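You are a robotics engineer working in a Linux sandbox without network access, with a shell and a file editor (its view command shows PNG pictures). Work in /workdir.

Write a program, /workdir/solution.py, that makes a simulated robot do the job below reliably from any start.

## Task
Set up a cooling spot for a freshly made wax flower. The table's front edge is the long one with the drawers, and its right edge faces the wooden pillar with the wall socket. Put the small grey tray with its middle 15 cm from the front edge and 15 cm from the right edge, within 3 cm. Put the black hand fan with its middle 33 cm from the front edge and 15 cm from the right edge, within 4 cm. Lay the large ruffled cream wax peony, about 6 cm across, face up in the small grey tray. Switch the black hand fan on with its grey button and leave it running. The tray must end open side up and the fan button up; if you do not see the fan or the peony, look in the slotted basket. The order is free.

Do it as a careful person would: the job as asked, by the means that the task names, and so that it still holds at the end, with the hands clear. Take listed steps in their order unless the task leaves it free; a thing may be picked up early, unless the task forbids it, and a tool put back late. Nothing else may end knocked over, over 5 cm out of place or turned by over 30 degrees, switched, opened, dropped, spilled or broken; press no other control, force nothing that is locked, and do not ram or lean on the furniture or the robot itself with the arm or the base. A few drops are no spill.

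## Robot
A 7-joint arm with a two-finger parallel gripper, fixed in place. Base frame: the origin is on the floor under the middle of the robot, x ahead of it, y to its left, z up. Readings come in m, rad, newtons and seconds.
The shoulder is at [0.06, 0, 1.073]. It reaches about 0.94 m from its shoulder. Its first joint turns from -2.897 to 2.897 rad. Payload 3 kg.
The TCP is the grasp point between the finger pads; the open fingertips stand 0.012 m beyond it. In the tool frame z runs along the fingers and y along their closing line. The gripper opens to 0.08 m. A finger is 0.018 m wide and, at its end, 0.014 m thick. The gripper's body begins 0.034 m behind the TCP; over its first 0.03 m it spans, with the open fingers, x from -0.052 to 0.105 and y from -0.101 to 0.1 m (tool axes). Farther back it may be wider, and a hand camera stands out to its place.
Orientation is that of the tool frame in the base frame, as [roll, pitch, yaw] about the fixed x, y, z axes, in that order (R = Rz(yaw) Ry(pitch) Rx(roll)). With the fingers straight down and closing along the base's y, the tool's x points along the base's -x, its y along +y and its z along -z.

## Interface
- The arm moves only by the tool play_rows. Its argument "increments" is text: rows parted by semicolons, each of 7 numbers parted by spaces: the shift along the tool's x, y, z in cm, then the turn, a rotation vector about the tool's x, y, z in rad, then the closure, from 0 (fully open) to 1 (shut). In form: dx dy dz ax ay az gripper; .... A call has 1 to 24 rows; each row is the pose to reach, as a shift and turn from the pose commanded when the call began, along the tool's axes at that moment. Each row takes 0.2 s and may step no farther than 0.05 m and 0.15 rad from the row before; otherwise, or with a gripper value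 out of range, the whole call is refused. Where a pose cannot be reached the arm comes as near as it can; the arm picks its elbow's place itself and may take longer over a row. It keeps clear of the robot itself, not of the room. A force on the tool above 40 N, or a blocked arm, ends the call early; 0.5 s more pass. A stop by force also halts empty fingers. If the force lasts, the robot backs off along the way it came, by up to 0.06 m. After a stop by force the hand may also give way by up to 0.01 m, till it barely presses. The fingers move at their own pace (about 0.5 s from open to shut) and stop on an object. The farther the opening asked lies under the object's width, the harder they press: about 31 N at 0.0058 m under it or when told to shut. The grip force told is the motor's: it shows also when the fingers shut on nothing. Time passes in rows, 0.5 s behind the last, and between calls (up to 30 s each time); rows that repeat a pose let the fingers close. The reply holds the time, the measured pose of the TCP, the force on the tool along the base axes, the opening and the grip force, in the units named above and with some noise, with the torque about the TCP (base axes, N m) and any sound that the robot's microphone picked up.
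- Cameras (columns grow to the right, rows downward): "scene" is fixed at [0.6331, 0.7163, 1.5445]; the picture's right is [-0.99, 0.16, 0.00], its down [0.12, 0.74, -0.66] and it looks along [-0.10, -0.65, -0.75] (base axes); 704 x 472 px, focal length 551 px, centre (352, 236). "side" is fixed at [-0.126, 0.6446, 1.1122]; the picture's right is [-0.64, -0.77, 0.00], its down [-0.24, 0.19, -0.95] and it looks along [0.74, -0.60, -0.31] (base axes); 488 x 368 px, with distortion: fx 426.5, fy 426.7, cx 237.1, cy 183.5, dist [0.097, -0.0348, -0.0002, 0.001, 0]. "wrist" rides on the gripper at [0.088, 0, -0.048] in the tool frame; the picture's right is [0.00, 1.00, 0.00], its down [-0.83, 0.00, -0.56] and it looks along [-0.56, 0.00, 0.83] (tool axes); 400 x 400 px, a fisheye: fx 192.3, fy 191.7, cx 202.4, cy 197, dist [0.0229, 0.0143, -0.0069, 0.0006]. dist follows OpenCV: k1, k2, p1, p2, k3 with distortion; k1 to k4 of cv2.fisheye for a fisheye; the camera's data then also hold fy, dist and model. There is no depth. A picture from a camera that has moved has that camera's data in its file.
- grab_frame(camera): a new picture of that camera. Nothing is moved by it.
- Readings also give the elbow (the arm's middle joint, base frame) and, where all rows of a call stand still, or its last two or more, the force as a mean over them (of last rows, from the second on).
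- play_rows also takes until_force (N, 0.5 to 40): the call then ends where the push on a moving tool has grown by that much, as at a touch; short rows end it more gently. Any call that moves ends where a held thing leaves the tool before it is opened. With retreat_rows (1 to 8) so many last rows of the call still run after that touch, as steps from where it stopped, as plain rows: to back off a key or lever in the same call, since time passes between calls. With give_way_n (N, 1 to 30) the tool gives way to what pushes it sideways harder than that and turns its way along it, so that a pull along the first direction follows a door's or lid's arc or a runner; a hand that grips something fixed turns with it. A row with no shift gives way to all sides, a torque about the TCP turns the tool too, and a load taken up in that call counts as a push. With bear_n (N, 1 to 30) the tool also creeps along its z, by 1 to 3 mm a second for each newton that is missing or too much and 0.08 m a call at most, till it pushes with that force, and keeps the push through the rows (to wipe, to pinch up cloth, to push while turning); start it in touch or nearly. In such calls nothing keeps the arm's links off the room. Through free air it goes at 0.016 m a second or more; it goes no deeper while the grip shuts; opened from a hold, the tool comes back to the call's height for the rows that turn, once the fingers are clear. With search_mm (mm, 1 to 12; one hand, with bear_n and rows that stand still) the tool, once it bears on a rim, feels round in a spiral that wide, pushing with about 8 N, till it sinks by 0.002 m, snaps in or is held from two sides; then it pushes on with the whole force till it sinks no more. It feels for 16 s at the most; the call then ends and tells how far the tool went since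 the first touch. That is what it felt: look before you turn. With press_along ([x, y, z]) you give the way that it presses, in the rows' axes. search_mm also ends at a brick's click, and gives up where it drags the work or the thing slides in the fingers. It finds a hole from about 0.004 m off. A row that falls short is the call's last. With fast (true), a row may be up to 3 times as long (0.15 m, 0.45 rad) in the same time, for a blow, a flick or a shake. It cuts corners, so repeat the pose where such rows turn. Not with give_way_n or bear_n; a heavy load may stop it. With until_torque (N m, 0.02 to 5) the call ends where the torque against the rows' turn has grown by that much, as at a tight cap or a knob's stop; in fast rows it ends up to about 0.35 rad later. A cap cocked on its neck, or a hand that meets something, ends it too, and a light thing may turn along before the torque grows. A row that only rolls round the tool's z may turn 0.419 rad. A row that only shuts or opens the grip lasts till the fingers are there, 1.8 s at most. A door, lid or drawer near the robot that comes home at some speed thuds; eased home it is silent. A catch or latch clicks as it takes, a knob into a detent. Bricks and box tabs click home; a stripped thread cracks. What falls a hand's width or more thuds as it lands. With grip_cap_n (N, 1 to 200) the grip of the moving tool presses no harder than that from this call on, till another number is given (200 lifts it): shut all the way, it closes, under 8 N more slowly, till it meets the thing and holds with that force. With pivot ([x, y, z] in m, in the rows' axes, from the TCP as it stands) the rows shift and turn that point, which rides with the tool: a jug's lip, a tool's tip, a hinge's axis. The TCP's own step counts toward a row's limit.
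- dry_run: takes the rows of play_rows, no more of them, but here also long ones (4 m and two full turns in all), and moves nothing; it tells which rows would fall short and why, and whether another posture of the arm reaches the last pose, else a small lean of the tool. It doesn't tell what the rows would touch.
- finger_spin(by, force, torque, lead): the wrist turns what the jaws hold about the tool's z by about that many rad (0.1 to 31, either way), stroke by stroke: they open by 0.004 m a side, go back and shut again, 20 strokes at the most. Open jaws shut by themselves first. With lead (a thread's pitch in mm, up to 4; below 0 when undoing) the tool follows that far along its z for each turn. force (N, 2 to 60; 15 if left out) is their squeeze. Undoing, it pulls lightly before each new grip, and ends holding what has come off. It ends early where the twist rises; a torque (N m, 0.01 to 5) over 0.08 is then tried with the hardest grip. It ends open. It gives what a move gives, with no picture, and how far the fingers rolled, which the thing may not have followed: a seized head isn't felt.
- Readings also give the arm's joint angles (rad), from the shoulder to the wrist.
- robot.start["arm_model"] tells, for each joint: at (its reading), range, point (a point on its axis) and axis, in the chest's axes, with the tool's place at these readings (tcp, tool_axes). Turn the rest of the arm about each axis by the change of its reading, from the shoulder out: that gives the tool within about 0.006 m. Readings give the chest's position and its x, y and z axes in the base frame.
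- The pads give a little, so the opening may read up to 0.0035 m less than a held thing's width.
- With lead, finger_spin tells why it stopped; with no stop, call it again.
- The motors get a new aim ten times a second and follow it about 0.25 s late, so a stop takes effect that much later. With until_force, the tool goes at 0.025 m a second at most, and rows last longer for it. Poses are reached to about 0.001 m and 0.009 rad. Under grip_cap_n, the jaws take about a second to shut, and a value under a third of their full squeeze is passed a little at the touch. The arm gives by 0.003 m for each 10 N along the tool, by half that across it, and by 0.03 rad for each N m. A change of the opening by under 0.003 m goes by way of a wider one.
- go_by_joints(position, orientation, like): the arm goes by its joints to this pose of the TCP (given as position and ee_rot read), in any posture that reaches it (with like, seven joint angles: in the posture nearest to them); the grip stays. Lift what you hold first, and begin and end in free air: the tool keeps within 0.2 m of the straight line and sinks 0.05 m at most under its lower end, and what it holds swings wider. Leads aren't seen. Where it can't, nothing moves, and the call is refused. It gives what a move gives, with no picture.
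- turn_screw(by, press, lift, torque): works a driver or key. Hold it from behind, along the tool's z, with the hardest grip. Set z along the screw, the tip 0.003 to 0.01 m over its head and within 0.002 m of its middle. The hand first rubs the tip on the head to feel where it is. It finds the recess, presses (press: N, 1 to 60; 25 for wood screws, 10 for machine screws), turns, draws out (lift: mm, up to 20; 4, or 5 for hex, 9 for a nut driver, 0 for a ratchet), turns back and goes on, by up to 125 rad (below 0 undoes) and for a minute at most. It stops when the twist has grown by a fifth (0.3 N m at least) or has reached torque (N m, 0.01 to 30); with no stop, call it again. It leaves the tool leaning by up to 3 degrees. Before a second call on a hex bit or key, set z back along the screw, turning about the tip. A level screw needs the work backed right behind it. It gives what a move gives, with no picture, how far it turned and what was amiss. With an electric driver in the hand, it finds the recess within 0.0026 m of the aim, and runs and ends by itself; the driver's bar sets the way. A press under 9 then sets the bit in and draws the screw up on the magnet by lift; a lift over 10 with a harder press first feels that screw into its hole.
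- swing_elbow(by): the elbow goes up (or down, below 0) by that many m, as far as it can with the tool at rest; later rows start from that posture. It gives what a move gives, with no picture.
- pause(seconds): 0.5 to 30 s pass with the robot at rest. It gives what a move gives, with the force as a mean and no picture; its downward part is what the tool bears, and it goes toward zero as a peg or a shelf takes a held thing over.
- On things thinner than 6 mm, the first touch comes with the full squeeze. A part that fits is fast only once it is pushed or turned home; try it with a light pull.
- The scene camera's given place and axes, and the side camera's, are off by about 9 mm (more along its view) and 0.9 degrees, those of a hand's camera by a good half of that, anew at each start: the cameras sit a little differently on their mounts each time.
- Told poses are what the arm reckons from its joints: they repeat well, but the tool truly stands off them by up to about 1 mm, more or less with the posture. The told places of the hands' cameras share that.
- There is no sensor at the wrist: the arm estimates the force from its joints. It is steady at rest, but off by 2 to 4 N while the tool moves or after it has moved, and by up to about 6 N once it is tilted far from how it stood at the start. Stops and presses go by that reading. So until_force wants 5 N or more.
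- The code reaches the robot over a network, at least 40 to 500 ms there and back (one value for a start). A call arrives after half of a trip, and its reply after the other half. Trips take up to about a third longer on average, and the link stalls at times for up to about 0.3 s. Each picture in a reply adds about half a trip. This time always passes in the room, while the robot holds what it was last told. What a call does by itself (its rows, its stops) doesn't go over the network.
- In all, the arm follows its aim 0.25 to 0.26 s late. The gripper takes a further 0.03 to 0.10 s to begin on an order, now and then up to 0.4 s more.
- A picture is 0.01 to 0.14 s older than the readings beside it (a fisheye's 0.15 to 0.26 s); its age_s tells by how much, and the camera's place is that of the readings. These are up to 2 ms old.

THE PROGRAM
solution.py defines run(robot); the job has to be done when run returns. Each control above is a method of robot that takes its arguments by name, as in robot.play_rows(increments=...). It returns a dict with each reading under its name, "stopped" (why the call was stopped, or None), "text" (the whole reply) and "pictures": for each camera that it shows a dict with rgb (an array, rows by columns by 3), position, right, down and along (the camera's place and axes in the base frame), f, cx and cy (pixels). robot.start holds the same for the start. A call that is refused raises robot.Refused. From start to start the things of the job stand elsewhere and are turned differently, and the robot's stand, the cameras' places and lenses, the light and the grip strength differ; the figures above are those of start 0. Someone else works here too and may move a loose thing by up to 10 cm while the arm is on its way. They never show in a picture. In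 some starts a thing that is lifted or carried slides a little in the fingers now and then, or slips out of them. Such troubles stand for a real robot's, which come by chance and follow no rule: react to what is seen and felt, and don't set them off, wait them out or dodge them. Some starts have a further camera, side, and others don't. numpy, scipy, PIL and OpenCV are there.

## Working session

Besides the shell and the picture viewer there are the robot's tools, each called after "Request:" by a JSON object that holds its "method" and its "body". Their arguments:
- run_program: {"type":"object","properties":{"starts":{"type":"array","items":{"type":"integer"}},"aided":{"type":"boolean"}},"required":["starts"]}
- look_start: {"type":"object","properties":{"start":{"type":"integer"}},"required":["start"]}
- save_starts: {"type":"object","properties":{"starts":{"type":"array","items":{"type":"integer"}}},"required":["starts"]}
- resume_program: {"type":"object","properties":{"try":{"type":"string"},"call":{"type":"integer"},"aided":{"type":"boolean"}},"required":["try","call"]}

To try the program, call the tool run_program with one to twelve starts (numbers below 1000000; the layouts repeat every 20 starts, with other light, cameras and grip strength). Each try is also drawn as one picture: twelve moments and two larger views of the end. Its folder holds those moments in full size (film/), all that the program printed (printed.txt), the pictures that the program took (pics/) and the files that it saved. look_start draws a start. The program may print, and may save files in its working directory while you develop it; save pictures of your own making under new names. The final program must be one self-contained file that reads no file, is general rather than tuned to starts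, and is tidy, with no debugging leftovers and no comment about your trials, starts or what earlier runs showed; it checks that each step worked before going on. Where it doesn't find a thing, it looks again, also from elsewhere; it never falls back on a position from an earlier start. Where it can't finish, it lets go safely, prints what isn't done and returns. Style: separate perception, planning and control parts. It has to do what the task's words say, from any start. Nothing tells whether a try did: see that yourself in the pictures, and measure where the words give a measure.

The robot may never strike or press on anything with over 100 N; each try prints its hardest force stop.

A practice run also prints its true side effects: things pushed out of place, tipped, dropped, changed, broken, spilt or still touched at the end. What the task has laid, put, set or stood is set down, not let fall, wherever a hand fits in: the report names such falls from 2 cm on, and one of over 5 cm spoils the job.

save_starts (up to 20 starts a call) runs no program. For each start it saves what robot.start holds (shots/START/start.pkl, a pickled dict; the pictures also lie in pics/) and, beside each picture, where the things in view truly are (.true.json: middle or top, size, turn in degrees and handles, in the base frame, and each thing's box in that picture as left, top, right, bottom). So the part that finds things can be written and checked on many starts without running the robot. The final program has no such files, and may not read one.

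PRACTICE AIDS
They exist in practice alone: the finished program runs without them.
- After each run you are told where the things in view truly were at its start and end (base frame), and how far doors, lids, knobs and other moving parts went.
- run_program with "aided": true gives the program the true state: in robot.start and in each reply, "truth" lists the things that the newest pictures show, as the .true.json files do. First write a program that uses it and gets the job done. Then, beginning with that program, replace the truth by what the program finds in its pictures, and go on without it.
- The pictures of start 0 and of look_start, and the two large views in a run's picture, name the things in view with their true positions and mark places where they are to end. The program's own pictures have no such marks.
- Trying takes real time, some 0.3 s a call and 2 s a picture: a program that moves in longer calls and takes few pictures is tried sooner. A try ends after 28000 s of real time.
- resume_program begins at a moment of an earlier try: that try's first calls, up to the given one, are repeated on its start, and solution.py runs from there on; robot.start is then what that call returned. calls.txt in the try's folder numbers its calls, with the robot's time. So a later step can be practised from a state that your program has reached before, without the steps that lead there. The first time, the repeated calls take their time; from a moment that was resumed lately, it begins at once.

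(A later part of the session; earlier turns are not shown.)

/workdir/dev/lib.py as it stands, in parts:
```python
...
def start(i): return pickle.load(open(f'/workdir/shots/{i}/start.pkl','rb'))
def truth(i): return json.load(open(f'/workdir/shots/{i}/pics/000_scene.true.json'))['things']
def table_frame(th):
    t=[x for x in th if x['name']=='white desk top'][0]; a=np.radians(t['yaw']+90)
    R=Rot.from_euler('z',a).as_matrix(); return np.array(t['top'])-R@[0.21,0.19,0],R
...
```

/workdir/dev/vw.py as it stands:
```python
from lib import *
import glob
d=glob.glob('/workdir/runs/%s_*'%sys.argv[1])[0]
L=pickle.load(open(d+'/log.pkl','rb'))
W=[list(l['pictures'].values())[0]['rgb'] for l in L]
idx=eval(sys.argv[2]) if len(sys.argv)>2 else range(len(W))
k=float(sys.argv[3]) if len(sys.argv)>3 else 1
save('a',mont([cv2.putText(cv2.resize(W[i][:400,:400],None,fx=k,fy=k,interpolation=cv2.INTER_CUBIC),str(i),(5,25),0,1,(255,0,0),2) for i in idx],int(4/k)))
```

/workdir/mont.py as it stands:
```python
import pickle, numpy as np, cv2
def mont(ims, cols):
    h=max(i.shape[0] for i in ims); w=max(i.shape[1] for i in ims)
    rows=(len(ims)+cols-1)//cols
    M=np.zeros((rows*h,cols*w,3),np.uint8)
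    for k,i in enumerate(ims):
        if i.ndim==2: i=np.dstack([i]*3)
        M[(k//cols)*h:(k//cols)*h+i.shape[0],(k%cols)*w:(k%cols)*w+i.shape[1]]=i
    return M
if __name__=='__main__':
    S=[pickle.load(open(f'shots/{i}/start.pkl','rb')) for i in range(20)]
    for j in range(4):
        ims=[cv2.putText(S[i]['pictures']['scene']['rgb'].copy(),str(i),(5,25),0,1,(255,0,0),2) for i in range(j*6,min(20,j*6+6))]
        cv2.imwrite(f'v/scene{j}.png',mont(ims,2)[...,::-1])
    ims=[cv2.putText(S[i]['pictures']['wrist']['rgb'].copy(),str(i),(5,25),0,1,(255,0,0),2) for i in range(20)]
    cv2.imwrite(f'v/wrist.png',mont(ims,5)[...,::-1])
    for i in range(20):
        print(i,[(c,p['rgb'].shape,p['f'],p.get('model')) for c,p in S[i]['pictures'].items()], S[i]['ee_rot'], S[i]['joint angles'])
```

Request:
{"method": "resume_program", "body": {"try": "005_start0", "call": 61, "aided": true}}

```text
start 0: the program ran to its end; ended at 143 s after 46 calls; force stops 0; side effects: none; picture: runs/006_start0/film.png
truly, at the start (base frame, m): small weighing tray middle [0.515, 0.376, 0.766], turned -109.0 degrees; white desk top top [0.49, 0.25, 0.76], turned -90.0 degrees; black hand fan middle [0.801, 0.242, 0.831], turned -103.0 degrees; large wax peony middle [0.799, 0.129, 0.826], turned -70.0 degrees; small weighing tray top [0.515, 0.376, 0.763], turned -109.0 degrees; black hand fan button middle [0.802, 0.247, 0.829], slid to -0.0 (shut 0.0, open 0.002)
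truly, at the end (base frame, m): small weighing tray middle [0.43, 0.21, 0.766], turned -90.0 degrees; white desk top top [0.49, 0.25, 0.76], turned -90.0 degrees; black hand fan middle [0.61, 0.211, 0.783], turned -104.0 degrees; large wax peony middle [0.499, 0.317, 0.774], turned -79.0 degrees; small weighing tray top [0.43, 0.21, 0.763], turned -90.0 degrees; black hand fan button middle [0.612, 0.216, 0.781], slid to -0.0 (shut 0.0, open 0.002); black hand fan rotor middle [0.622, 0.259, 0.796], turned to 322692.7 degrees (shut 0.0, open 360.0); tare button middle [0.45, 0.454, 0.783], slid to -0.0 (shut 0.0, open 0.002); scale power button middle [0.556, 0.455, 0.784], slid to -0.0 (shut 0.0, open 0.002); seven-petal silicone mould middle [0.634, 0.398, 0.771], turned -75.0 degrees; lockable drawer middle [0.444, 0.433, 0.64], slid to 0.0 (shut 0.0, open 0.33); digital scale middle [0.5, 0.552, 0.78], turned 0.0 degrees; blue hand fan rotor middle [0.759, 0.285, 0.803], turned to 0.0 degrees (shut 0.0, open 360.0); blue hand fan middle [0.761, 0.246, 0.792], turned -87.0 degrees; blue hand fan button middle [0.762, 0.237, 0.808], slid to -0.0 (shut 0.0, open 0.002); modelling tool middle [0.769, 0.421, 0.77], turned -84.0 degrees
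truly, parts that move: black hand fan button slides from 0 (shut) to 2 (open) mm: -0 at the start, -0 to 1.1 on the way, -0 at the end; black hand fan rotor turns from 0 (shut) to 360 (open) degrees: 75791.9 at the start, 75791.9 to 322693 on the way, 322693 at the end; blue hand fan button slides from 0 (shut) to 2 (open) mm: -0 at the start, -0 to -0 on the way, -0 at the end; blue hand fan rotor turns from 0 (shut) to 360 (open) degrees: 0 at the start, 0 to 0 on the way, 0 at the end; scale power button slides from 0 (shut) to 2 (open) mm: -0 at the start, -0 to -0 on the way, -0 at the end; tare button slides from 0 (shut) to 2 (open) mm: -0 at the start, -0 to -0 on the way, -0 at the end; lockable drawer slides from 0 (shut) to 330 (open) mm: 0 at the start, 0 to 0 on the way, 0 at the end
 -67.0, 'tilt': 0, 'foot_top_z': [0.76, 0.788]}
[0.499 0.329 0.774]  [0.4991, 0.3295, 0.7738] [-0.3, 0.5, 0.2] 0.0702 0.1 {}
gap  [0.4992, 0.3292, 0.7739] [1.3, -0.6, 0.2] 0.0461 9.9 {}
   T {'name': 'large wax peony', 'centre': [0.499, 0.328, 0.774], 'size': [0.049, 0.049, 0.028], 'yaw': -68.0, 'tilt': 0, 'foot_top_z': [0.76, 0.789]}
gap  [0.4992, 0.3292, 0.7739] [0.8, -0.6, 0.1] 0.0699 0.0 {}
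[0.499 0.328 0.778]  [0.4988, 0.3274, 0.7774] [0.1, 0.8, -0.6] 0.0699 0.0 {}
gap  [0.4989, 0.3275, 0.7774] [-0.1, 0.2, -0.7] 0.0461 10.0 {}
   T {'name': 'large wax peony', 'centre': [0.499, 0.326, 0.774], 'size': [0.049, 0.049, 0.028], 'yaw': -69.0, 'tilt': 0, 'foot_top_z': [0.76, 0.789]}
gap  [0.4989, 0.3275, 0.7774] [0.2, 0.6, -0.9] 0.0699 0.1 {}
[0.499 0.326 0.782]  [0.4994, 0.3258, 0.7822] [-2.1, 0.4, -1.5] 0.0699 0.1 {}
gap  [0.4996, 0.326, 0.7836] [0.5, 1.1, 2.4] 0.0435 10.4 {}
   T {'name': 'large wax peony', 'centre': [0.499, 0.325, 0.774], 'size': [0.049, 0.049, 0.028], 'yaw': -71.0, 'tilt': 0, 'foot_top_z': [0.76, 0.788]}
gap  [0.4996, 0.3259, 0.7825] [0.0, -0.2, 2.3] 0.0696 0.1 {}
[0.499 0.325 0.785]  [0.4985, 0.3252, 0.7848] [0.9, 0.4, -0.4] 0.0696 0.1 {}
gap  [0.4987, 0.3256, 0.7863] [-0.3, -2.1, 2.5] 0.0409 11.4 {}
   T {'name': 'large wax peony', 'centre': [0.499, 0.324, 0.774], 'size': [0.049, 0.049, 0.028], 'yaw': -73.0, 'tilt': 0, 'foot_top_z': [0.76, 0.788]}
gap  [0.4985, 0.3254, 0.7851] [0.3, 0.2, 0.7] 0.0699 0.0 {}
[0.499 0.324 0.788]  [0.4989, 0.3237, 0.7876] [0.6, -0.5, -0.7] 0.0699 0.1 {}
gap  [0.4994, 0.3241, 0.7889] [-0.5, -1.6, 2.3] 0.0383 10.6 {}
   T {'name': 'large wax peony', 'centre': [0.499, 0.322, 0.774], 'size': [0.049, 0.049, 0.028], 'yaw': -74.0, 'tilt': 0, 'foot_top_z': [0.76, 0.788]}
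gap  [0.4992, 0.324, 0.7881] [0.1, 0.8, 0.2] 0.0702 0.1 {}
[0.499 0.322 0.79 ]  [0.4986, 0.3214, 0.7892] [0.0, 1.5, 0.6] 0.0702 0.2 {}
gap  [0.499, 0.3219, 0.7917] [-1.3, -0.9, 4.8] 0.0351 10.7 {}
   T {'name': 'large wax peony', 'centre': [0.499, 0.319, 0.774], 'size': [0.049, 0.049, 0.028], 'yaw': -74.0, 'tilt': 0, 'foot_top_z': [0.76, 0.788]}
gap  [0.4993, 0.3221, 0.7915] [1.6, 0.2, -0.3] 0.0699 0.1 {}
[0.499 0.319 0.792]  [0.4988, 0.3191, 0.7906] [1.0, 1.4, 0.7] 0.0699 0.0 {}
gap  [0.499, 0.3186, 0.7925] [0.1, -0.5, 4.0] 0.0336 10.6 {}
   T {'name': 'large wax peony', 'centre': [0.5, 0.317, 0.774], 'size': [0.049, 0.049, 0.028], 'yaw': -76.0, 'tilt': 0, 'foot_top_z': [0.76, 0.788]}
gap  [0.4993, 0.3188, 0.7921] [-0.2, 0.7, -2.6] 0.0696 0.2 {}
```

```bash
cd /workdir; head -19 runs/006_start0/printed.txt | cut -c1-200;  cd dev; python3 vw.py 006 "[0,1,2,3,4,5,6,10]"
```

```text
[0.779  0.129  0.9055]  [0.7785, 0.1281, 0.9061] [-0.1, -1.0, 1.8] 0.0658 0.1 {}
[0.799  0.131  0.8605]  [0.7995, 0.1311, 0.861] [0.0, 1.8, 2.8] 0.0658 0.0 {}
[0.799  0.131  0.8455]  [0.799, 0.1302, 0.8448] [1.4, 0.3, 1.1] 0.0658 0.0 {}
[0.799  0.153  0.8455]  [0.799, 0.153, 0.8457] [1.8, -1.6, 1.5] 0.0658 0.0 {}
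   T {'name': 'large wax peony', 'centre': [0.801, 0.135, 0.826], 'size': [0.049, 0.049, 0.028], 'yaw': -73.0, 'tilt': 0, 'foot_top_z': [0.811, 0.84]}
[0.799  0.146  0.8455]  [0.7989, 0.1466, 0.8458] [1.7, 0.6, 3.2] 0.0658 0.0 {}
[0.799 0.146 0.828]  [0.7991, 0.1457, 0.8277] [2.2, 1.3, 2.2] 0.0658 0.1 {}
   T {'name': 'large wax peony', 'centre': [0.801, 0.136, 0.826], 'size': [0.049, 0.049, 0.028], 'yaw': -73.0, 'tilt': 0, 'foot_top_z': [0.811, 0.84]}
gap  [0.7991, 0.1456, 0.8279] [1.5, 1.0, 2.0] 0.0461 10.4 {}
   T {'name': 'large wax peony', 'centre': [0.798, 0.144, 0.826], 'size': [0.049, 0.049, 0.028], 'yaw': -67.0, 'tilt': 0, 'foot_top_z': [0.811, 0.84]}
[0.799 0.146 0.863]  [0.7989, 0.1463, 0.8625] [1.8, 0.4, 1.4] 0.0461 11.0 {}
   T {'name': 'large wax peony', 'centre': [0.799, 0.145, 0.86], 'size': [0.049, 0.049, 0.028], 'yaw': -67.0, 'tilt': 0, 'foot_top_z': [0.846, 0.874]}
[0.5   0.33  0.863]  [0.4993, 0.3291, 0.8635] [1.5, -0.5, 0.9] 0.0461 10.6 {}
[0.5   0.33  0.787]  [0.4997, 0.3305, 0.7862] [0.7, -1.0, 0.7] 0.0461 11.0 {}
[0.5   0.33  0.774] stopped in row 13: the force on the tool changed by as much  [0.5001, 0.3301, 0.7768] [1.6, 0.4, 2.3] 0.0461 10.5 {}
   T {'name': 'large wax peony', 'centre': [0.499, 0.329, 0.774], 'size': [0.049, 0.049, 0.028], 'yaw': -67.0, 'tilt': 0, 'foot_top_z': [0.76, 0.789]}
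gap  [0.5001, 0.3301, 0.7768] [2.0, 0.7, 1.6] 0.0702 0.1 {}
   T {'name': 'large wax peony', 'centre': [0.499, 0.329, 0.774], 'size': [0.049, 0.049, 0.028], 'yaw': -67.0, 'tilt': 0, 'foot_top_z': [0.76, 0.788]}
[0.499 0.329 0.774]  [0.4991, 0.3295, 0.7738] [-0.3, 0.5, 0.2] 0.0702 0.1 {}
```

View /workdir/v/a.png

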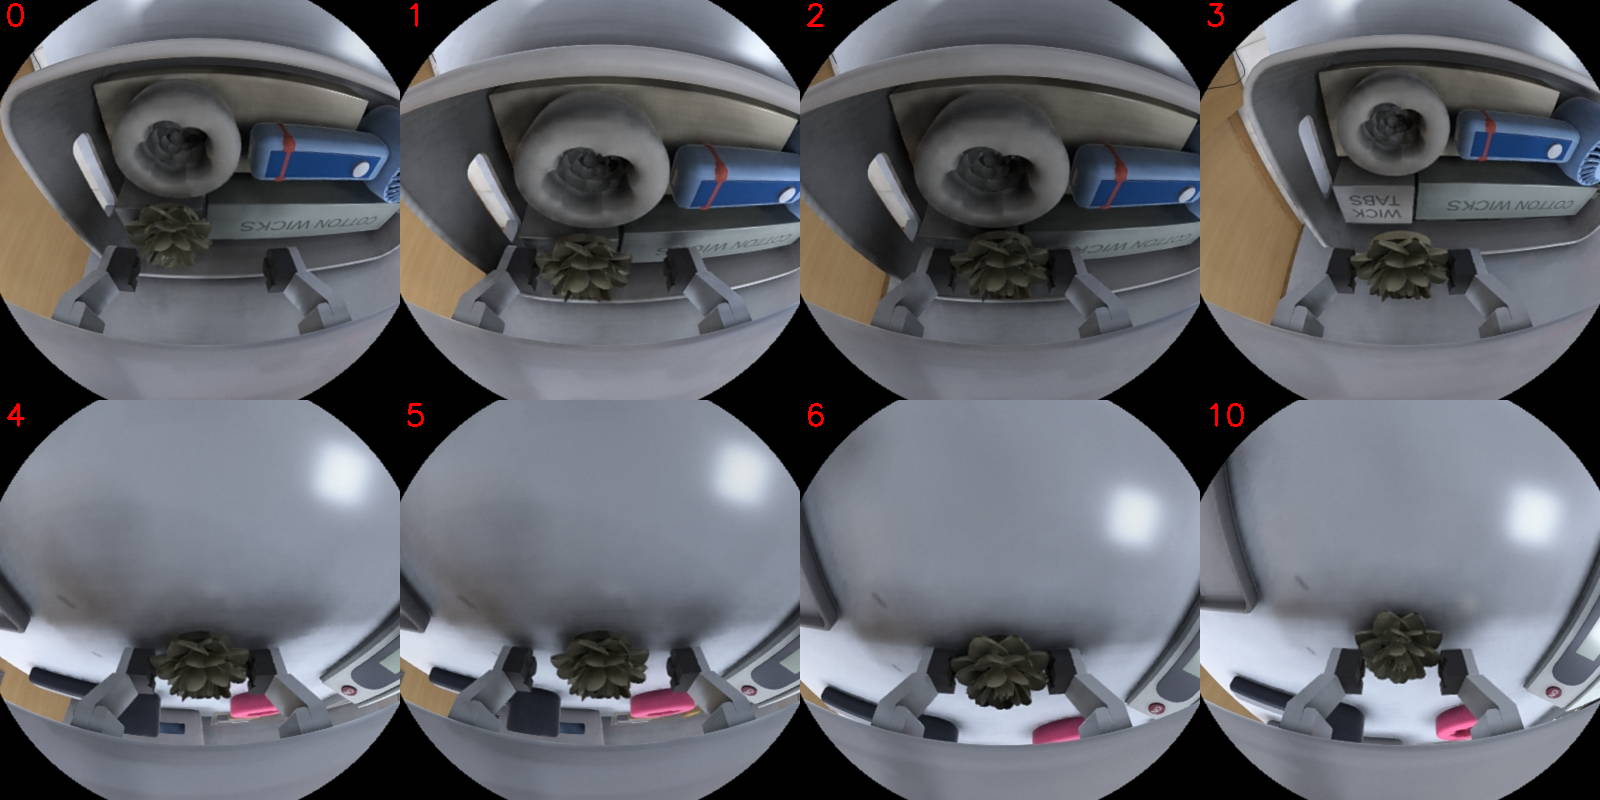

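```bash
cd /workdir; mkdir -p src; cat > src/p0_head.py <<'E'
"""Set up a cooling spot: place the tray and the hand fan, lay the peony in the tray, start the fan.

Parts: sizes and geometry, perception, planning, control, and the job that ties them together.
Lengths are in metres and angles in radians, in the base frame unless said otherwise.
"""
import copy
import itertools

import cv2
import numpy as np
from scipy import ndimage
from scipy.optimize import least_squares
from scipy.spatial.transform import Rotation

# ======================================================================================
# Sizes and geometry
# ======================================================================================

# The table's frame stands on its front right corner: x runs away from the front edge,
# y away from the right edge.
TABLE_HEIGHT = 0.76
PARTITION_X, PARTITION_THICKNESS, PARTITION_HEIGHT = 0.573, 0.018, 0.24
TRAY_GOAL, FAN_GOAL = (0.15, 0.15, 0.0), (0.33, 0.15, 0.0)

# A thing's frame stands under its middle, with x along its length.
BASKET_SIZE, BASKET_CORNER, BASKET_WALL = (0.246, 0.134, 0.07), 0.02, 0.004
BASKET_FILL = 0.05
TRAY_SIZE, TRAY_CORNER = (0.098, 0.066, 0.0115), 0.008
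PEONY_RADIUS, PEONY_HEIGHT = 0.023, 0.028
HEAD_X, HEAD_RADIUS, HEAD_HEIGHT = 0.0503, 0.0275, 0.047
HANDLE_END, HANDLE_WIDTH, HANDLE_HEIGHT = -0.078, 0.031, 0.021
BUTTON = (0.0053, 0.0, 0.022)

FULL_GAP, FINGERTIP, FINGER_THICKNESS, FINGER_WIDTH = 0.08, 0.012, 0.014, 0.018
UP = np.array([0.0, 0.0, 1.0])
FINGERS_DOWN = np.diag([-1.0, 1.0, -1.0])


class Trouble(Exception):
    """A step did not work out."""


class Frame:
    """A place and a set of axes."""

    def __init__(self, origin, axes):
        self.origin, self.axes = np.array(origin, float), np.array(axes, float)

    @classmethod
    def level(cls, origin, yaw=0.0):
        return cls(origin, Rotation.from_euler("z", yaw).as_matrix())

    @property
    def yaw(self):
        return np.arctan2(self.axes[1, 0], self.axes[0, 0])

    @property
    def tilt(self):
        return np.arccos(np.clip(self.axes[2, 2], -1, 1))

    def to_base(self, points):
        return np.asarray(points) @ self.axes.T + self.origin

    def to_local(self, points):
        return (np.asarray(points) - self.origin) @ self.axes

    def inverse(self):
        return Frame(-self.origin @ self.axes, self.axes.T)

    def moved(self, step):
        """This frame after a shift and a turn (six numbers) along its own axes."""
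        return self @ Frame(step[:3], Rotation.from_rotvec(step[3:]).as_matrix())

    def step_to(self, other):
        turn = Rotation.from_matrix(self.axes.T @ other.axes).as_rotvec()
        return np.r_[self.to_local(other.origin), turn]

    def __matmul__(self, other):
        return Frame(self.to_base(other.origin), self.axes @ other.axes)


def wrap(angle):
    return (angle + np.pi) % (2 * np.pi) - np.pi


def unit(vectors):
    return vectors / (np.linalg.norm(vectors, axis=-1, keepdims=True) + 1e-12)


def level_distance(a, b):
    return float(np.hypot(a[0] - b[0], a[1] - b[1]))


def tool_frame(pose):
    """The frame of a hand pose [x, y, z, yaw, roll, lean].

    With all angles zero the fingers point down; a positive lean lowers the hand's camera.
    """
    turn = Rotation.from_euler("ZXY", [pose[3], pose[4], -pose[5]])
    return Frame(pose[:3], turn.as_matrix() @ FINGERS_DOWN)


def hand_pose(frame, near_yaw):
    yaw, roll, pitch = Rotation.from_matrix(frame.axes @ FINGERS_DOWN).as_euler("ZXY")
    return np.r_[frame.origin, near_yaw + wrap(yaw - near_yaw), roll, -pitch]


def shifted(pose, shift):
    return pose + np.r_[shift, 0.0, 0.0, 0.0]


E
cat > src/p2_plan.py <<'E'
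# ======================================================================================
# Planning
# ======================================================================================

def box_points(low, high, spacing=0.006):
    """Points on the faces of a box."""
    axes = [np.linspace(a, b, int(np.ceil((b - a) / spacing)) + 1) for a, b in zip(low, high)]
    grid = np.stack(np.meshgrid(*axes), -1).reshape(-1, 3)
    return grid[(np.isclose(grid, low) | np.isclose(grid, high)).any(1)]


def box_distance(points, low, high):
    beyond = np.maximum(np.asarray(low) - points, points - np.asarray(high))
    return np.linalg.norm(np.maximum(beyond, 0), axis=-1) + np.minimum(beyond.max(-1), 0)


def outline_distance(points, size, corner):
    """Level distance from a rounded rectangle, negative inside."""
    half = np.array(size[:2]) / 2 - corner
    return box_distance(points[..., :2], -half, half) - corner


def column_distance(beside, above):
    return (np.hypot(np.maximum(beside, 0), np.maximum(above, 0))
            + np.minimum(np.maximum(beside, above), 0))


CAMERA_MOUNT = Frame([0.088, 0, -0.048], [[0, -0.828, -0.561], [1, 0, 0], [0, -0.561, 0.828]])
HAND_BODY = np.vstack([
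    box_points((-0.018, -0.096, -0.045), (0.018, 0.096, -0.034)),
    box_points((-0.022, -0.101, -0.075), (0.022, 0.101, -0.045), 0.015),
    box_points((-0.032, -0.104, -0.115), (0.032, 0.104, -0.075), 0.02),
    box_points((-0.052, -0.017, -0.1), (-0.03, 0.017, -0.045), 0.01),
    box_points((-0.055, -0.055, -0.27), (0.055, 0.055, -0.11), 0.03),
    CAMERA_MOUNT.to_base(box_points((-0.013, -0.013, -0.027), (0.013, 0.013, -0.002))),
])
SHAPES = {
    "tray": box_points((-TRAY_SIZE[0] / 2, -TRAY_SIZE[1] / 2, 0),
                       (TRAY_SIZE[0] / 2, TRAY_SIZE[1] / 2, TRAY_SIZE[2]), 0.012),
    "fan": np.vstack([
        box_points((HANDLE_END, -HANDLE_WIDTH / 2, 0), (HEAD_X, HANDLE_WIDTH / 2, HANDLE_HEIGHT)),
        [(HEAD_X + HEAD_RADIUS * np.cos(a), HEAD_RADIUS * np.sin(a), z)
         for a in np.arange(0, 2 * np.pi, 0.2) for z in (0, HEAD_HEIGHT)]]),
    "peony": np.array([(PEONY_RADIUS * np.cos(a), PEONY_RADIUS * np.sin(a), 0)
                       for a in np.arange(0, 2 * np.pi, 0.2)]),
}
FINGER = np.vstack([
    box_points((-FINGER_WIDTH / 2, 0, -0.005), (FINGER_WIDTH / 2, FINGER_THICKNESS, FINGERTIP), 0.004),
    box_points((-0.01, 0.012, -0.015), (0.01, 0.02, -0.014)),
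    box_points((-0.011, 0.012, -0.034), (0.011, 0.026, -0.023)),
])


def finger_points(gap):
    finger = FINGER + [0, gap / 2, 0]
    return np.vstack([finger, finger * [1, -1, 1]])


class World:
    """What is known of the table and the things on it."""

    def __init__(self, table):
        self.table = table
        self.things = {}

    def in_basket(self, point):
        basket = self.things.get("basket")
        return basket is not None and outline_distance(
            basket.to_local(point), BASKET_SIZE, BASKET_CORNER) < 0

    def clearance(self, points, ignore=()):
        """The least distance of the points from all known obstacles."""
        on_table = self.table.to_local(points)
        found = [box_distance(on_table, (PARTITION_X, -0.01, -0.1),
                              (PARTITION_X + 0.2, 2.0, PARTITION_HEIGHT))]
        if "table" not in ignore:
            found.append(on_table[:, 2])
        for name, frame in self.things.items():
            if name not in ignore:
                found += self._distances(name, frame.to_local(points), "fill" not in ignore)
        return min(distances.min() for distances in found)

    @staticmethod
    def _distances(name, points, filled):
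        x, y, z = points.T
        if name == "basket":
            beside = outline_distance(points, BASKET_SIZE, BASKET_CORNER)
            wall = column_distance(abs(beside + BASKET_WALL / 2) - BASKET_WALL / 2, z - BASKET_SIZE[2])
            return [wall, column_distance(beside, z - BASKET_FILL - 0.01)] if filled else [wall]
        if name == "fan":
            return [column_distance(np.hypot(x - HEAD_X, y) - HEAD_RADIUS, z - HEAD_HEIGHT),
                    box_distance(points, (HANDLE_END, -HANDLE_WIDTH / 2, 0),
                                 (HEAD_X, HANDLE_WIDTH / 2, BUTTON[2]))]
        if name == "tray":
            return [column_distance(outline_distance(points, TRAY_SIZE, TRAY_CORNER), z - TRAY_SIZE[2])]
        return [column_distance(np.hypot(x, y) - PEONY_RADIUS, z - PEONY_HEIGHT)]


class Reach:
    """Which hand poses the arm can take."""

    def __init__(self, start):
        model = start["arm_model"]
        joints = np.array(model["point"])
        chest = Frame(start["chest position"], np.transpose(start["chest axes"]))
        self.shoulder = chest.to_base(joints[1])
        self.length = np.linalg.norm(joints[3] - joints[1]) + np.linalg.norm(joints[5] - joints[3])
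        wrist = np.array(model["tcp"]) - joints[5]
        self.wrist_behind = abs(wrist @ model["axis"][6])
        self.wrist_aside = np.sqrt(wrist @ wrist - self.wrist_behind ** 2)
        self.middle_twist = np.mean(model["range"][6])

    def spare(self, pose):
        """How far the arm is from being stretched out."""
        along = tool_frame(pose).axes[:, 2]
        out = pose[:3] - self.wrist_behind * along - self.shoulder
        across = np.linalg.norm(np.cross(out, along)) - self.wrist_aside
        return self.length - np.hypot(out @ along, across)

    def easy_yaw(self, point):
        """The hand's yaw that leaves the last joint in the middle of its range."""
        out = point[:3] - self.shoulder
        return np.arctan2(out[1], out[0]) - self.middle_twist

    def unwound(self, point, yaw):
        return self.easy_yaw(point) + wrap(yaw - self.easy_yaw(point))

    def allows(self, pose):
        return self.spare(pose) > 0.008 and abs(pose[3] - self.easy_yaw(pose)) < 2.3


E
cat > src/p3_ctrl.py <<'E'
# ======================================================================================
# Control
# ======================================================================================

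class Arm:
    """Straight moves and grips by way of play_rows."""

    MAX_ROWS, MAX_TURN = 24, 0.12

    def __init__(self, robot):
        self.robot = robot
        self.reading = robot.start
        self.aim = self.tool
        joints = self.reading["joint angles"]
        self.yaw = joints[0] + joints[2] - joints[4] - joints[6]
        self.asked_gap = min(self.gap, FULL_GAP)
        self.sounds = []

    @property
    def tool(self):
        turn = Rotation.from_euler("xyz", self.reading["ee_rot"])
        return Frame(self.reading["position"], turn.as_matrix())

    @property
    def pose(self):
        return hand_pose(self.aim, self.yaw)

    @property
    def gap(self):
        return self.reading["finger_gap"]

    def _play(self, poses, **options):
        closure = 1 - self.asked_gap / FULL_GAP
        steps = [self.aim.step_to(tool_frame(pose)) * [100, 100, 100, 1, 1, 1] for pose in poses]
        rows = ";".join(" ".join(f"{value:.4f}" for value in (*step, closure)) for step in steps)
        self.reading = self.robot.play_rows(increments=rows, **options)
        self.sounds.append(str(self.reading.get("heard", "")))
        tool = self.tool
        errors = [tool_frame(pose).step_to(tool) for pose in poses]
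        if self.reading["stopped"] or np.linalg.norm(errors[-1][:3]) > 0.008:
            self.aim = tool
            self.yaw = poses[np.argmin(np.linalg.norm(errors, axis=1))][3]
            return self.reading["stopped"] or "the arm fell short"
        self.aim, self.yaw = tool_frame(poses[-1]).moved(errors[-1] / 2), poses[-1][3]
        return None

    def follow(self, way, step, settle=0, **options):
        """Go through the poses at `step` per row; give the reason if the move ended early."""
        poses, last = [], self.pose
        for pose in way:
            change = pose - last
            count = int(max(np.linalg.norm(change[:3]) / step,
                            np.linalg.norm(change[3:]) / self.MAX_TURN)) + 1
            poses += [last + change * (k + 1) / count for k in range(count)]
            last = pose
        poses += [last] * settle
        for part in np.array_split(poses, -(-len(poses) // self.MAX_ROWS)):
            stopped = self._play(part, **options)
            if stopped:
                return stopped
        return None

    def move(self, *way, step=0.035, settle=0):
        stopped = self.follow(way, step, settle)
        if stopped:
            raise Trouble(stopped)

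    def feel(self, *way, step=0.002, force=6):
        """Move slowly; give the reason if a touch or anything else ended the move."""
        return self.follow(way, step, until_force=force)

    def set_gap(self, gap, squeeze=200):
        self.asked_gap = float(np.clip(gap, 0, FULL_GAP))
        self._play([self.pose] * 3, grip_cap_n=squeeze)


E
cat src/p0_head.py src/p2_plan.py > dev/pl.py; cat > dev/t1.py <<'E'
from lib import start,truth,table_frame
from pl import *
np.set_printoptions(precision=1,suppress=True,linewidth=200)
for i in (0,1,8):
    s=start(i); o,R=table_frame(truth(i)); T=Frame(o,R); w=World(T); re=Reach(s)
    w.things['basket']=T@Frame.level([0.501,0.152,0],np.pi/2)
    w.things['fan']=fan=T@Frame.level([0.521,0.182,0.048],np.radians(77))
    print(i,re.length,re.wrist_behind,re.wrist_aside)
    for y in (-10,0,10,20,30):
        row=[]
        for t in (20,24,28,32,36):
            t=np.radians(t); p=np.r_[fan.to_base([HEAD_X,0,0.026+0.012*np.cos(t)+0.009*np.sin(t)]),T.yaw+np.radians(y),0,t]; F=tool_frame(p)
            row.append('%5.1f %5.1f %5.1f |'%(1000*w.clearance(F.to_base(HAND_BODY)),1000*w.clearance(F.to_base(finger_points(0.072)),('fill',)),1000*re.spare(p)))
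        print(y,*row)
E
cd dev; python3 t1.py
```

```text
0 0.7193462231292848 0.20707324 0.08800302992455651
-10   4.8   4.0  54.6 |   9.0   4.0  63.4 |  11.6   4.0  71.2 |   6.3   4.0  78.3 |   2.8   4.0  84.4 |
0   7.2   4.0  59.4 |  11.5   4.0  68.8 |  13.5   4.0  77.3 |   9.1   4.0  84.7 |   5.6   4.0  91.0 |
10   4.8   4.0  62.4 |   9.0   4.0  72.2 |  11.0   4.0  80.9 |   5.3   4.0  88.5 |   1.8   4.0  94.8 |
20   1.0   4.0  63.5 |   4.5   4.0  73.5 |   7.7   4.0  82.3 |   1.9   4.0  89.9 |  -1.6   4.0  96.2 |
30 -15.1   4.0  62.8 | -11.4   4.0  72.7 |  -8.3   3.9  81.5 |  -5.3   3.6  89.0 |  -2.6   3.3  95.4 |
1 0.7193073825826566 0.20706407999999998 0.08793694771683634
-10   4.8   4.0 -27.4 |   9.0   4.0 -19.4 |  11.6   4.0 -12.1 |   6.3   4.0  -5.5 |   2.8   4.0   0.4 |
0   7.2   4.0 -21.2 |  11.5   4.0 -12.2 |  13.5   4.0  -4.1 |   9.1   4.0   3.2 |   5.6   4.0   9.5 |
10   4.8   4.0 -16.7 |   9.0   4.0  -7.1 |  11.0   4.0   1.5 |   5.3   4.0   9.2 |   1.8   4.0  15.7 |
20   1.0   4.0 -14.1 |   4.5   4.0  -4.1 |   7.7   4.0   4.8 |   1.9   4.0  12.6 |  -1.6   4.0  19.2 |
30 -15.1   4.0 -13.3 | -11.4   4.0  -3.2 |  -8.3   3.9   5.8 |  -5.3   3.6  13.6 |  -2.6   3.3  20.2 |
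8 0.7193778530047279 0.20698519999999998 0.08802208234846531
-10   4.8   4.0 -11.4 |   9.0   4.0  -2.8 |  11.6   4.0   5.1 |   6.3   4.0  12.1 |   2.8   4.0  18.3 |
0   7.2   4.0  -6.3 |  11.5   4.0   3.1 |  13.5   4.0  11.6 |   9.1   4.0  19.1 |   5.6   4.0  25.5 |
10   4.8   4.0  -3.0 |   9.0   4.0   6.9 |  11.0   4.0  15.7 |   5.3   4.0  23.4 |   1.8   4.0  29.9 |
20   1.0   4.0  -1.5 |   4.5   4.0   8.6 |   7.7   4.0  17.5 |   1.9   4.0  25.3 |  -1.6   4.0  31.8 |
30 -15.1   4.0  -1.9 | -11.4   4.0   8.1 |  -8.3   3.9  17.1 |  -5.3   3.6  24.8 |  -2.6   3.3  31.3 |
```

```bash
cd /workdir; python3 - <<'E'
s=open('src/p2_plan.py').read()
s=s.replace('''    def spare(self, pose):
        """How far the arm is from being stretched out."""
        along = tool_frame(pose).axes[:, 2]
        out = pose[:3] - self.wrist_behind * along - self.shoulder
        across = np.linalg.norm(np.cross(out, along)) - self.wrist_aside
        return self.length - np.hypot(out @ along, across)
''','''    def _wrist(self, pose):
        """The wrist's distance from the shoulder, along the fingers and across them."""
        along = tool_frame(pose).axes[:, 2]
        out = pose[:3] - self.wrist_behind * along - self.shoulder
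        return out @ along, np.linalg.norm(np.cross(out, along)) - self.wrist_aside

    def spare(self, pose):
        """How far the arm is from being stretched out."""
        return self.length - np.hypot(*self._wrist(pose))

    def strain(self, pose):
        """How far the wrist has to bend back from an easy posture."""
        along, across = self._wrist(pose)
        bend = np.arctan2(across, along) - np.arccos(min(np.hypot(along, across) / self.length, 1))
        return max(0.0, 0.2 - bend)
''')
s+='''class Grip:
    """The poses that lead from above a thing to its grip, and the jaws' settings."""

    def __init__(self, way, gap, widths, squeeze):
        self.way, self.gap, self.widths, self.squeeze = way, gap, widths, squeeze

    def holds(self, gap):
        return self.widths[0] < gap < self.widths[1]


def tip_drop(lean):
    """How far the lowest corner of a finger stands under the TCP."""
    return FINGERTIP * np.cos(lean) + FINGER_WIDTH / 2 * abs(np.sin(lean))


def best_of(options, what):
    """The cheapest of (cost, option) pairs."""
    if not options:
        raise Trouble(f"no clear way to {what}")
    return min(options, key=lambda option: option[0])[1]


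class Planner:
    """Chooses hand poses and routes that the arm reaches and that keep clear of the room."""

    def __init__(self, world, reach):
        self.world, self.reach = world, reach

    def body_margin(self, pose, ignore=()):
        return self.world.clearance(tool_frame(pose).to_base(HAND_BODY), ignore)

    def finger_margin(self, pose, gap, ignore=()):
        return self.world.clearance(tool_frame(pose).to_base(finger_points(gap)),
                                    ("fill", "table", *ignore))

    def pose_at(self, point, yaw, lean=0.0, roll=0.0):
        return np.r_[point, self.reach.unwound(point, yaw), roll, lean]

    def route(self, start, goal, gap, load=None):
        """Poses that lead to the goal. `load` holds the points of a carried thing in tool axes."""
        points = np.vstack([HAND_BODY, finger_points(gap)] + ([] if load is None else [load]))

        def margin(pose):
            return self.world.clearance(tool_frame(pose).to_base(points))

        def shortfall(way):
            worst = 0.0
            for a, b in zip([start] + way, way):
                count = int(np.linalg.norm((b - a) * [1, 1, 1, 0.12, 0.12, 0.12]) / 0.012) + 2
                for pose in np.linspace(a, b, count)[1:]:
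                    wanted = min([0.02] + [at_end - 0.002 + 0.15 * level_distance(pose, end)
                                           for end, at_end in ends])
                    worst = max(worst, wanted - margin(pose), 0.004 - self.reach.spare(pose))
            return worst

        def via(pose, height, limit):
            back = max(0.0, self.world.table.to_local(pose[:3])[0] - limit)
            return shifted(pose, (height - pose[2]) * UP - back * self.world.table.axes[:, 0])

        ends = [(start, margin(start)), (goal, margin(goal))]
        ways = [[goal]]
        for rise, limit in itertools.product((0, 0.025, 0.06, 0.12), (np.inf, PARTITION_X - 0.15)):
            height = max(start[2], goal[2]) + rise
            ways.append([via(start, height, np.inf), via(start, height, limit),
                         via(goal, height, limit), via(goal, height, np.inf), goal])
        options = []
        for way in ways:
            lacking = shortfall(way)
            if lacking <= 0:
                return way
            if lacking < 0.008:
                options.append((lacking, way))
        return best_of(options, "get there")

    def view(self, point, start, aside=0.0, height=0.17):
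        """A pose in which the hand's camera looks down at the point, from `aside` along the table."""
        table, options = self.world.table, []
        for back, turn, lean in itertools.product((0, 0.03, 0.06, 0.1, 0.15), range(0, 360, 30),
                                                  (0, -0.25, -0.5)):
            eye = point + table.axes @ [-back, aside, height]
            pose = self.pose_at(eye, table.yaw + np.radians(turn), lean)
            pose[:3] -= tool_frame(pose).axes @ CAMERA_MOUNT.origin
            ray = unit((tool_frame(pose) @ CAMERA_MOUNT).to_local(point))
            off_middle = np.arccos(ray @ unit(np.array([0, -0.3, 1])))
            cost = (6 * back + off_middle + 0.25 * abs(pose[3] - start[3]) + self.reach.strain(pose))
            if off_middle < 0.5 and self.reach.allows(pose) and self.body_margin(pose) > 0.03:
                options.append((cost, pose))
        return best_of(options, "look there")

    def grip(self, name, start):
        return {"tray": self._tray_grip, "fan": self._fan_grip, "peony": self._peony_grip}[name](
            self.world.things[name], start)

    def _comfort_cost(self, pose, start, margin):
        """Low where the hand has room, the arm has reach to spare and little has to turn."""
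        return (300 * max(0.0, 0.012 - margin) + 60 * max(0.0, 0.03 - self.reach.spare(pose))
                + 0.5 * abs(pose[5]) + 0.2 * abs(pose[3] - start[3]) + self.reach.strain(pose))

    def _tray_grip(self, tray, start):
        options, gap = [], 0.078
        for turn, lean in itertools.product((0, np.pi), (0, 0.25, -0.25, -0.5)):
            pose = self.pose_at(tray.origin + (0.003 + tip_drop(lean)) * UP, tray.yaw + turn, lean)
            margin = self.body_margin(pose)
            if margin > 0.003 and self.reach.allows(pose):
                options.append((self._comfort_cost(pose, start, margin), pose))
        pose = best_of(options, "grip the tray")
        return Grip([shifted(pose, 0.07 * UP), shifted(pose, 0.025 * UP), pose], gap, (0.06, 0.07), 20)

    def _fan_grip(self, fan, start):
        """Across the upper half of the fan's head, with the fingertips above the handle."""
        options, gap = [], 0.074
        for turn, lean in itertools.product(range(0, 360, 10), np.radians(FAN_LEANS)):
            point = fan.to_base([HEAD_X, 0, BUTTON[2] + 0.004 + tip_drop(lean)])
            pose = self.pose_at(point, self.world.table.yaw + np.radians(turn), lean)
            if not self.reach.allows(pose):
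                continue
            margin = min(self.body_margin(pose), self.finger_margin(pose, gap) + 0.008)
            if margin > 0.003:
                crosswise = abs(np.cos(pose[3] - fan.yaw))
                options.append((self._comfort_cost(pose, start, margin) + crosswise ** 2, pose))
        pose = best_of(options, "grip the fan")
        return Grip([shifted(pose, 0.065 * UP), shifted(pose, 0.028 * UP), pose], gap, (0.046, 0.06), 200)

    def _peony_grip(self, peony, start):
        """Across the peony's base. Where a finger has no room, it first nudges the peony aside."""
        options, gap = [], 0.062
        for turn, lean in itertools.product(range(0, 360, 15), np.radians(PEONY_LEANS)):
            middle = self.pose_at(peony.origin + (0.004 + tip_drop(lean)) * UP,
                                  self.world.table.yaw + np.radians(turn), lean)
            if not self.reach.allows(middle):
                continue
            across = tool_frame(middle).axes[:, 1]
            for nudge in sorted(np.arange(-12, 13) * 0.002, key=abs):
                pose = shifted(middle, nudge * across)
                if self.finger_margin(pose, gap, ["peony"]) > 0.005:
                    margin = self.body_margin(pose, ["peony"])
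                    if margin > 0.003:
                        cost = self._comfort_cost(pose, start, margin) + 40 * abs(nudge)
                        options.append((cost, (middle, pose)))
                    break
        middle, pose = best_of(options, "grip the peony")
        way = [shifted(middle, 0.07 * UP), shifted(middle, 0.03 * UP)]
        if level_distance(middle, pose) > 0.003:
            rim = TABLE_HEIGHT + BASKET_SIZE[2] + 0.002 + tip_drop(pose[5])
            over = np.clip(rim - pose[2], 0, 0.02) * UP
            beyond = 0.009 * unit(pose[:3] - middle[:3])
            way += [shifted(middle, over), shifted(pose, over + beyond), shifted(pose, over)]
        return Grip(way + [pose], gap, (0.038, 0.052), 15)

    def set_down(self, name, held, goal, start):
        """The pose that stands the held thing level on the goal. `held` is its frame in the tool's."""
        table, options = self.world.table, []
        ignore = ["table", "tray"] if name == "peony" else ["table"]
        for turn in np.radians(range(0, 360, 10)):
            place = Frame.level(goal, table.yaw + turn)
            pose = hand_pose(place @ held.inverse(), self.reach.easy_yaw(goal))
            if not self.reach.allows(pose):
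                continue
            margin = self.body_margin(pose)
            room = self.world.clearance(place.to_base(SHAPES[name]), ignore)
            cost = self._comfort_cost(pose, start, margin) + 20 * max(0.0, 0.05 - room)
            if name == "peony":
                cost += 4 * abs(np.cos(pose[3] - self.world.things["tray"].yaw))
            if min(margin, room) > 0.003:
                options.append((cost, pose))
        return best_of(options, f"set the {name} down")

    def press(self, start):
        """The pose in which the shut fingertips just touch the fan's button."""
        fan, options = self.world.things["fan"], []
        point = fan.to_base(np.add(BUTTON, [-0.002, 0, FINGERTIP]))
        for turn in (0, np.pi):
            pose = self.pose_at(point, fan.yaw + turn)
            margin = self.body_margin(pose)
            if margin > 0.003 and self.reach.allows(pose):
                options.append((self._comfort_cost(pose, start, margin) + turn / 3, pose))
        return best_of(options, "press the button")


FAN_LEANS = range(-48, -30, 4)
PEONY_LEANS = range(-42, -25, 4)
'''
open('src/p2_plan.py','w').write(s)
E
cat > dev/aided_job.py <<'E'
import pickle, time
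np.set_printoptions(precision=3,suppress=True,linewidth=200)
NAMES={'small weighing tray':'tray','black hand fan':'fan','large wax peony':'peony','slotted basket':'basket'}
OFFS={'tray':90,'fan':180,'peony':0,'basket':0}
class Job:
    def __init__(s,robot):
        s.robot=robot; s.arm=Arm(robot); s.log=[]; s.T={}
        t=[x for x in robot.start['truth'] if x['name']=='white desk top'][0]
        s.world=World(Frame.level(t['top'],np.radians(t['yaw']+90))@Frame.level([-.21,-.19,0]))
        s.plan=Planner(s.world,Reach(robot.start)); s.up(robot.start); s.load=None
        s.world.things['basket']=s.world.table@Frame.level([0.501,0.152,0],np.pi/2)
        play=s.arm._play
        def logged(poses,**k):
            r=play(poses,**k); l=s.arm.reading
            print('  %.1f'%l['time_s'],poses[-1],'err',(np.array(l['position'])-poses[-1][:3])*1000,l['force'],l['finger_gap'],l['grasp_force'],l['joint angles'],l.get('heard',''),(r or '')[:150]); return r
        s.arm._play=logged
    def up(s,r):
        for t in r['truth']:
            if t['name'] in NAMES and 'centre' in t:
                n=NAMES[t['name']]
                if n in s.T and (np.linalg.norm(np.subtract(s.T[n]['centre'],t['centre']))>0.003): print('TRUTH',n,s.T[n]['centre'],'->',t['centre'],t['yaw'],t['tilt'])
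                s.T[n]=t
                s.world.things[n]=Frame.level([*t['centre'][:2],t['foot_top_z'][0]],np.radians(t['yaw']+OFFS[n]))
    def snap(s,tag,cam='wrist'):
        r=s.robot.grab_frame(camera=cam); r['reading']={k:v for k,v in s.arm.reading.items() if k not in('truth','pictures')}; r['tag']=tag; s.log.append(r); s.up(r); r['T']=dict(s.T)
    def go(s,pose,**k):
        s.arm.move(*s.plan.route(s.arm.pose,pose,s.arm.gap,s.load),**k)
    def locate(s,n):
        for aside in (0.04,-0.04):
            s.go(s.plan.view(s.world.things[n].origin+0.02*UP,s.arm.pose,aside),settle=2); s.snap('look '+n)
    def bring(s,n,goal):
        arm=s.arm; print('==',n)
        s.locate(n)
        if level_distance(s.world.things[n].origin,goal())<0.012: return True
        g=s.plan.grip(n,arm.pose); th=s.world.things[n]
        arm.asked_gap=g.gap
        s.go(g.way[0],settle=2); s.snap('hover '+n)
        if level_distance(th.origin,s.world.things[n].origin)>0.003: return
        arm.move(g.way[1],step=0.015)
        if arm.feel(*g.way[2:]): arm.move(shifted(arm.pose,0.06*UP),step=0.01); return
        arm.set_gap(0,g.squeeze); s.snap('grip '+n)
        if not g.holds(arm.gap): arm.set_gap(g.gap); arm.move(shifted(arm.pose,0.06*UP),step=0.01); return
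        held=arm.tool.inverse()@s.world.things[n]; del s.world.things[n]
        lift=max(0.02,0.76+0.085-th.origin[2]) if s.world.in_basket(th.origin) else 0.02
        try:
            s.load=held.to_base(SHAPES[n])
            arm.move(shifted(arm.pose,lift*UP),step=0.008)
            p=s.plan.set_down(n,held,goal(),arm.pose)
            s.go(shifted(p,0.018*UP),step=0.025,settle=2); s.snap('held '+n); s.world.things.pop(n,None)
            arm.feel(shifted(p,-0.004*UP),step=0.0012,force=5)
        except Trouble as e: print('TROUBLE',e); s.snap('lost '+n); s.snap('lost '+n,'scene')
        s.load=None
        arm.set_gap(g.gap if n!='peony' else 0.055)
        arm.move(shifted(arm.pose,0.07*UP),step=0.015); s.snap('after '+n)
    def run(s):
        T=s.world.table; arm=s.arm
        for x,y,z,yaw,lean in ((.16,.14,.24,0,0),(.24,.12,.2,1.3,0.15),(.22,.16,.22,2.7,0),(.38,.15,.2,3.14,-0.4)):
            s.go(s.plan.pose_at(T.to_base([x,y,z]),T.yaw+yaw,lean),settle=2); s.snap('survey')
        for n,goal in (('tray',lambda:T.to_base(TRAY_GOAL)),('fan',lambda:T.to_base(FAN_GOAL)),('peony',lambda:s.world.things['tray'].origin+0.003*UP)):
            for k in range(4):
                if s.bring(n,goal): break
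        s.locate('fan')
        p=s.plan.press(arm.pose); arm.set_gap(0)
        s.go(shifted(p,0.06*UP),settle=2); s.snap('hover button')
        arm.move(shifted(p,0.008*UP),step=0.015); arm.feel(shifted(p,-0.006*UP),step=0.001,force=7); arm.move(shifted(p,0.1*UP),step=0.02)
        s.snap('end','scene')
def run(robot):
    import io,contextlib
    with open('out.txt','w') as f, contextlib.redirect_stdout(f):
        j=Job(robot)
        try: j.run()
        finally: pickle.dump(dict(start=robot.start,log=j.log),open('log.pkl','wb'))
E
cat src/p0_head.py src/p2_plan.py src/p3_ctrl.py dev/aided_job.py > solution.py
```

```text
(no output)
```

Request:
{"method": "run_program", "body": {"starts": [0,1], "aided": true}}

```text
start 0: the program crashed; ended at 119 s after 77 calls; force stops 1, the hardest at 46 N; side effects: basket was pushed out of place; picture: runs/007_start0/film.png
truly, at the start (base frame, m): small weighing tray middle [0.515, 0.376, 0.766], turned -109.0 degrees; white desk top top [0.49, 0.25, 0.76], turned -90.0 degrees; black hand fan middle [0.801, 0.242, 0.831], turned -103.0 degrees; large wax peony middle [0.799, 0.129, 0.826], turned -70.0 degrees; small weighing tray top [0.515, 0.376, 0.763], turned -109.0 degrees; black hand fan button middle [0.802, 0.247, 0.829], slid to -0.0 (shut 0.0, open 0.002)
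truly, at the end (base frame, m): small weighing tray middle [0.432, 0.211, 0.766], turned -110.0 degrees; white desk top top [0.49, 0.25, 0.76], turned -90.0 degrees; black hand fan middle [0.549, 0.238, 0.783], turned -111.0 degrees; large wax peony middle [0.44, 0.209, 0.846], turned -177.0 degrees; small weighing tray top [0.432, 0.211, 0.763], turned -110.0 degrees; black hand fan rotor middle [0.567, 0.285, 0.796], turned to 242458.6 degrees (shut 0.0, open 360.0); blue hand fan button middle [0.573, 0.198, 0.829], slid to -0.0 (shut 0.0, open 0.002); small five-petal silicone mould middle [0.479, 0.235, 0.818], turned 160.0 degrees; stick box middle [0.508, 0.224, 0.795], turned 160.0 degrees; slotted basket middle [0.534, 0.192, 0.815], turned 160.0 degrees; blue hand fan middle [0.581, 0.196, 0.812], turned 163.0 degrees; blue hand fan rotor middle [0.619, 0.184, 0.824], turned to -0.0 degrees (shut 0.0, open 360.0); wick box middle [0.553, 0.153, 0.806], turned 160.0 degrees; wick tab box middle [0.451, 0.189, 0.808], turned 160.0 degrees; seven-petal silicone mould middle [0.634, 0.398, 0.771], turned -75.0 degrees; scale power button middle [0.556, 0.455, 0.784], slid to -0.0 (shut 0.0, open 0.002)
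truly, parts that move: black hand fan button slides from 0 (shut) to 2 (open) mm: -0 at the start, -0 to 1.4 on the way, 1.3 at the end; tare button slides from 0 (shut) to 2 (open) mm: -0 at the start, -0 to -0 on the way, -0 at the end; scale power button slides from 0 (shut) to 2 (open) mm: -0 at the start, -0 to -0 on the way, -0 at the end; blue hand fan button slides from 0 (shut) to 2 (open) mm: -0 at the start, -0 to -0 on the way, -0 at the end; blue hand fan rotor turns from 0 (shut) to 360 (open) degrees: 0 at the start, 0 to 0 on the way, -0 at the end; black hand fan rotor turns from 0 (shut) to 360 (open) degrees: 0 at the start, 0 to 242459 on the way, 242459 at the end; lockable drawer slides from 0 (shut) to 330 (open) mm: 0 at the start, 0 to 0 on the way, 0 at the end
Traceback (most recent call last):
  File "solution.py", line 579, in run
    try: j.run()
         ~~~~~^^
  File "solution.py", line 571, in run
    p=s.plan.press(arm.pose); arm.set_gap(0)
  File "solution.py", line 428, in press
    return best_of(options, "press the button")
  File "solution.py", line 270, in best_of
    raise Trouble(f"no clear way to {what}")
<run_path>.Trouble: no clear way to press the button

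start 1: the program crashed; ended at 73 s after 50 calls; force stops 0; side effects: black hand fan was let fall 3 cm into its place; picture: runs/007_start1/film.png
truly, at the start (base frame, m): small weighing tray middle [0.044, 0.69, 0.766], turned -64.0 degrees; white desk top top [0.099, 0.594, 0.76], turned -45.0 degrees; black hand fan middle [0.324, 0.808, 0.831], turned -58.0 degrees; large wax peony middle [0.403, 0.727, 0.826], turned -25.0 degrees; small weighing tray top [0.044, 0.69, 0.763], turned -64.0 degrees; tare button middle [-0.074, 0.71, 0.783], slid to -0.0 (shut 0.0, open 0.002)
truly, at the end (base frame, m): small weighing tray middle [0.085, 0.523, 0.766], turned -65.0 degrees; white desk top top [0.099, 0.594, 0.76], turned -45.0 degrees; black hand fan middle [0.317, 0.818, 0.831], turned -61.0 degrees; large wax peony middle [0.403, 0.727, 0.826], turned -25.0 degrees; small weighing tray top [0.085, 0.523, 0.763], turned -65.0 degrees; black hand fan button middle [0.314, 0.824, 0.829], slid to -0.0 (shut 0.0, open 0.002); blue hand fan button middle [0.3, 0.777, 0.808], slid to -0.0 (shut 0.0, open 0.002); blue hand fan rotor middle [0.265, 0.809, 0.803], turned to 0.0 degrees (shut 0.0, open 360.0); blue hand fan middle [0.294, 0.783, 0.792], turned -42.0 degrees; black hand fan rotor middle [0.292, 0.862, 0.844], turned to 0.0 degrees (shut 0.0, open 360.0); small five-petal silicone mould middle [0.366, 0.708, 0.798], turned -45.0 degrees; slotted basket middle [0.332, 0.773, 0.795], turned -45.0 degrees; stick box middle [0.344, 0.73, 0.775], turned -45.0 degrees; wick box middle [0.334, 0.813, 0.786], turned -45.0 degrees; wick tab box middle [0.412, 0.736, 0.788], turned -45.0 degrees; wax dye stick middle [0.214, 0.908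, 0.77], turned -37.0 degrees
truly, parts that move: tare button slides from 0 (shut) to 2 (open) mm: -0 at the start, -0 to -0 on the way, -0 at the end; scale power button slides from 0 (shut) to 2 (open) mm: -0 at the start, -0 to -0 on the way, -0 at the end; drawer lock turns from 0 (shut) to 90 (open) degrees: -0 at the start, -0 to -0 on the way, -0 at the end; lockable drawer slides from 0 (shut) to 330 (open) mm: 0 at the start, 0 to 0 on the way, 0 at the end; blue hand fan rotor turns from 0 (shut) to 360 (open) degrees: 0 at the start, 0 to 0 on the way, 0 at the end; black hand fan button slides from 0 (shut) to 2 (open) mm: -0 at the start, -0 to -0 on the way, -0 at the end; blue hand fan button slides from 0 (shut) to 2 (open) mm: -0 at the start, -0 to -0 on the way, -0 at the end; black hand fan rotor turns from 0 (shut) to 360 (open) degrees: 0 at the start, 0 to 0 on the way, 0 at the end
Traceback (most recent call last):
  File "solution.py", line 579, in run
    try: j.run()
         ~~~~~^^
  File "solution.py", line 569, in run
    if s.bring(n,goal): break
       ~~~~~~~^^^^^^^^
  File "solution.py", line 543, in bring
    g=s.plan.grip(n,arm.pose); th=s.world.things[n]
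  File "solution.py", line 342, in grip
    return {"tray": self._tray_grip, "fan": self._fan_grip, "peony": self._peony_grip}[name](
           ~~~~~~~~~~~~~~~~~~~~~~~~~~~~~~~~~~~~~~~~~~~~~~~~~~~~~~~~~~~~~~~~~~~~~~~~~~~~~~~~~^
  File "solution.py", line 372, in _fan_grip
    pose = best_of(options, "grip the fan")
  File "solution.py", line 270, in best_of
    raise Trouble(f"no clear way to {what}")
<run_path>.Trouble: no clear way to grip the fan
```

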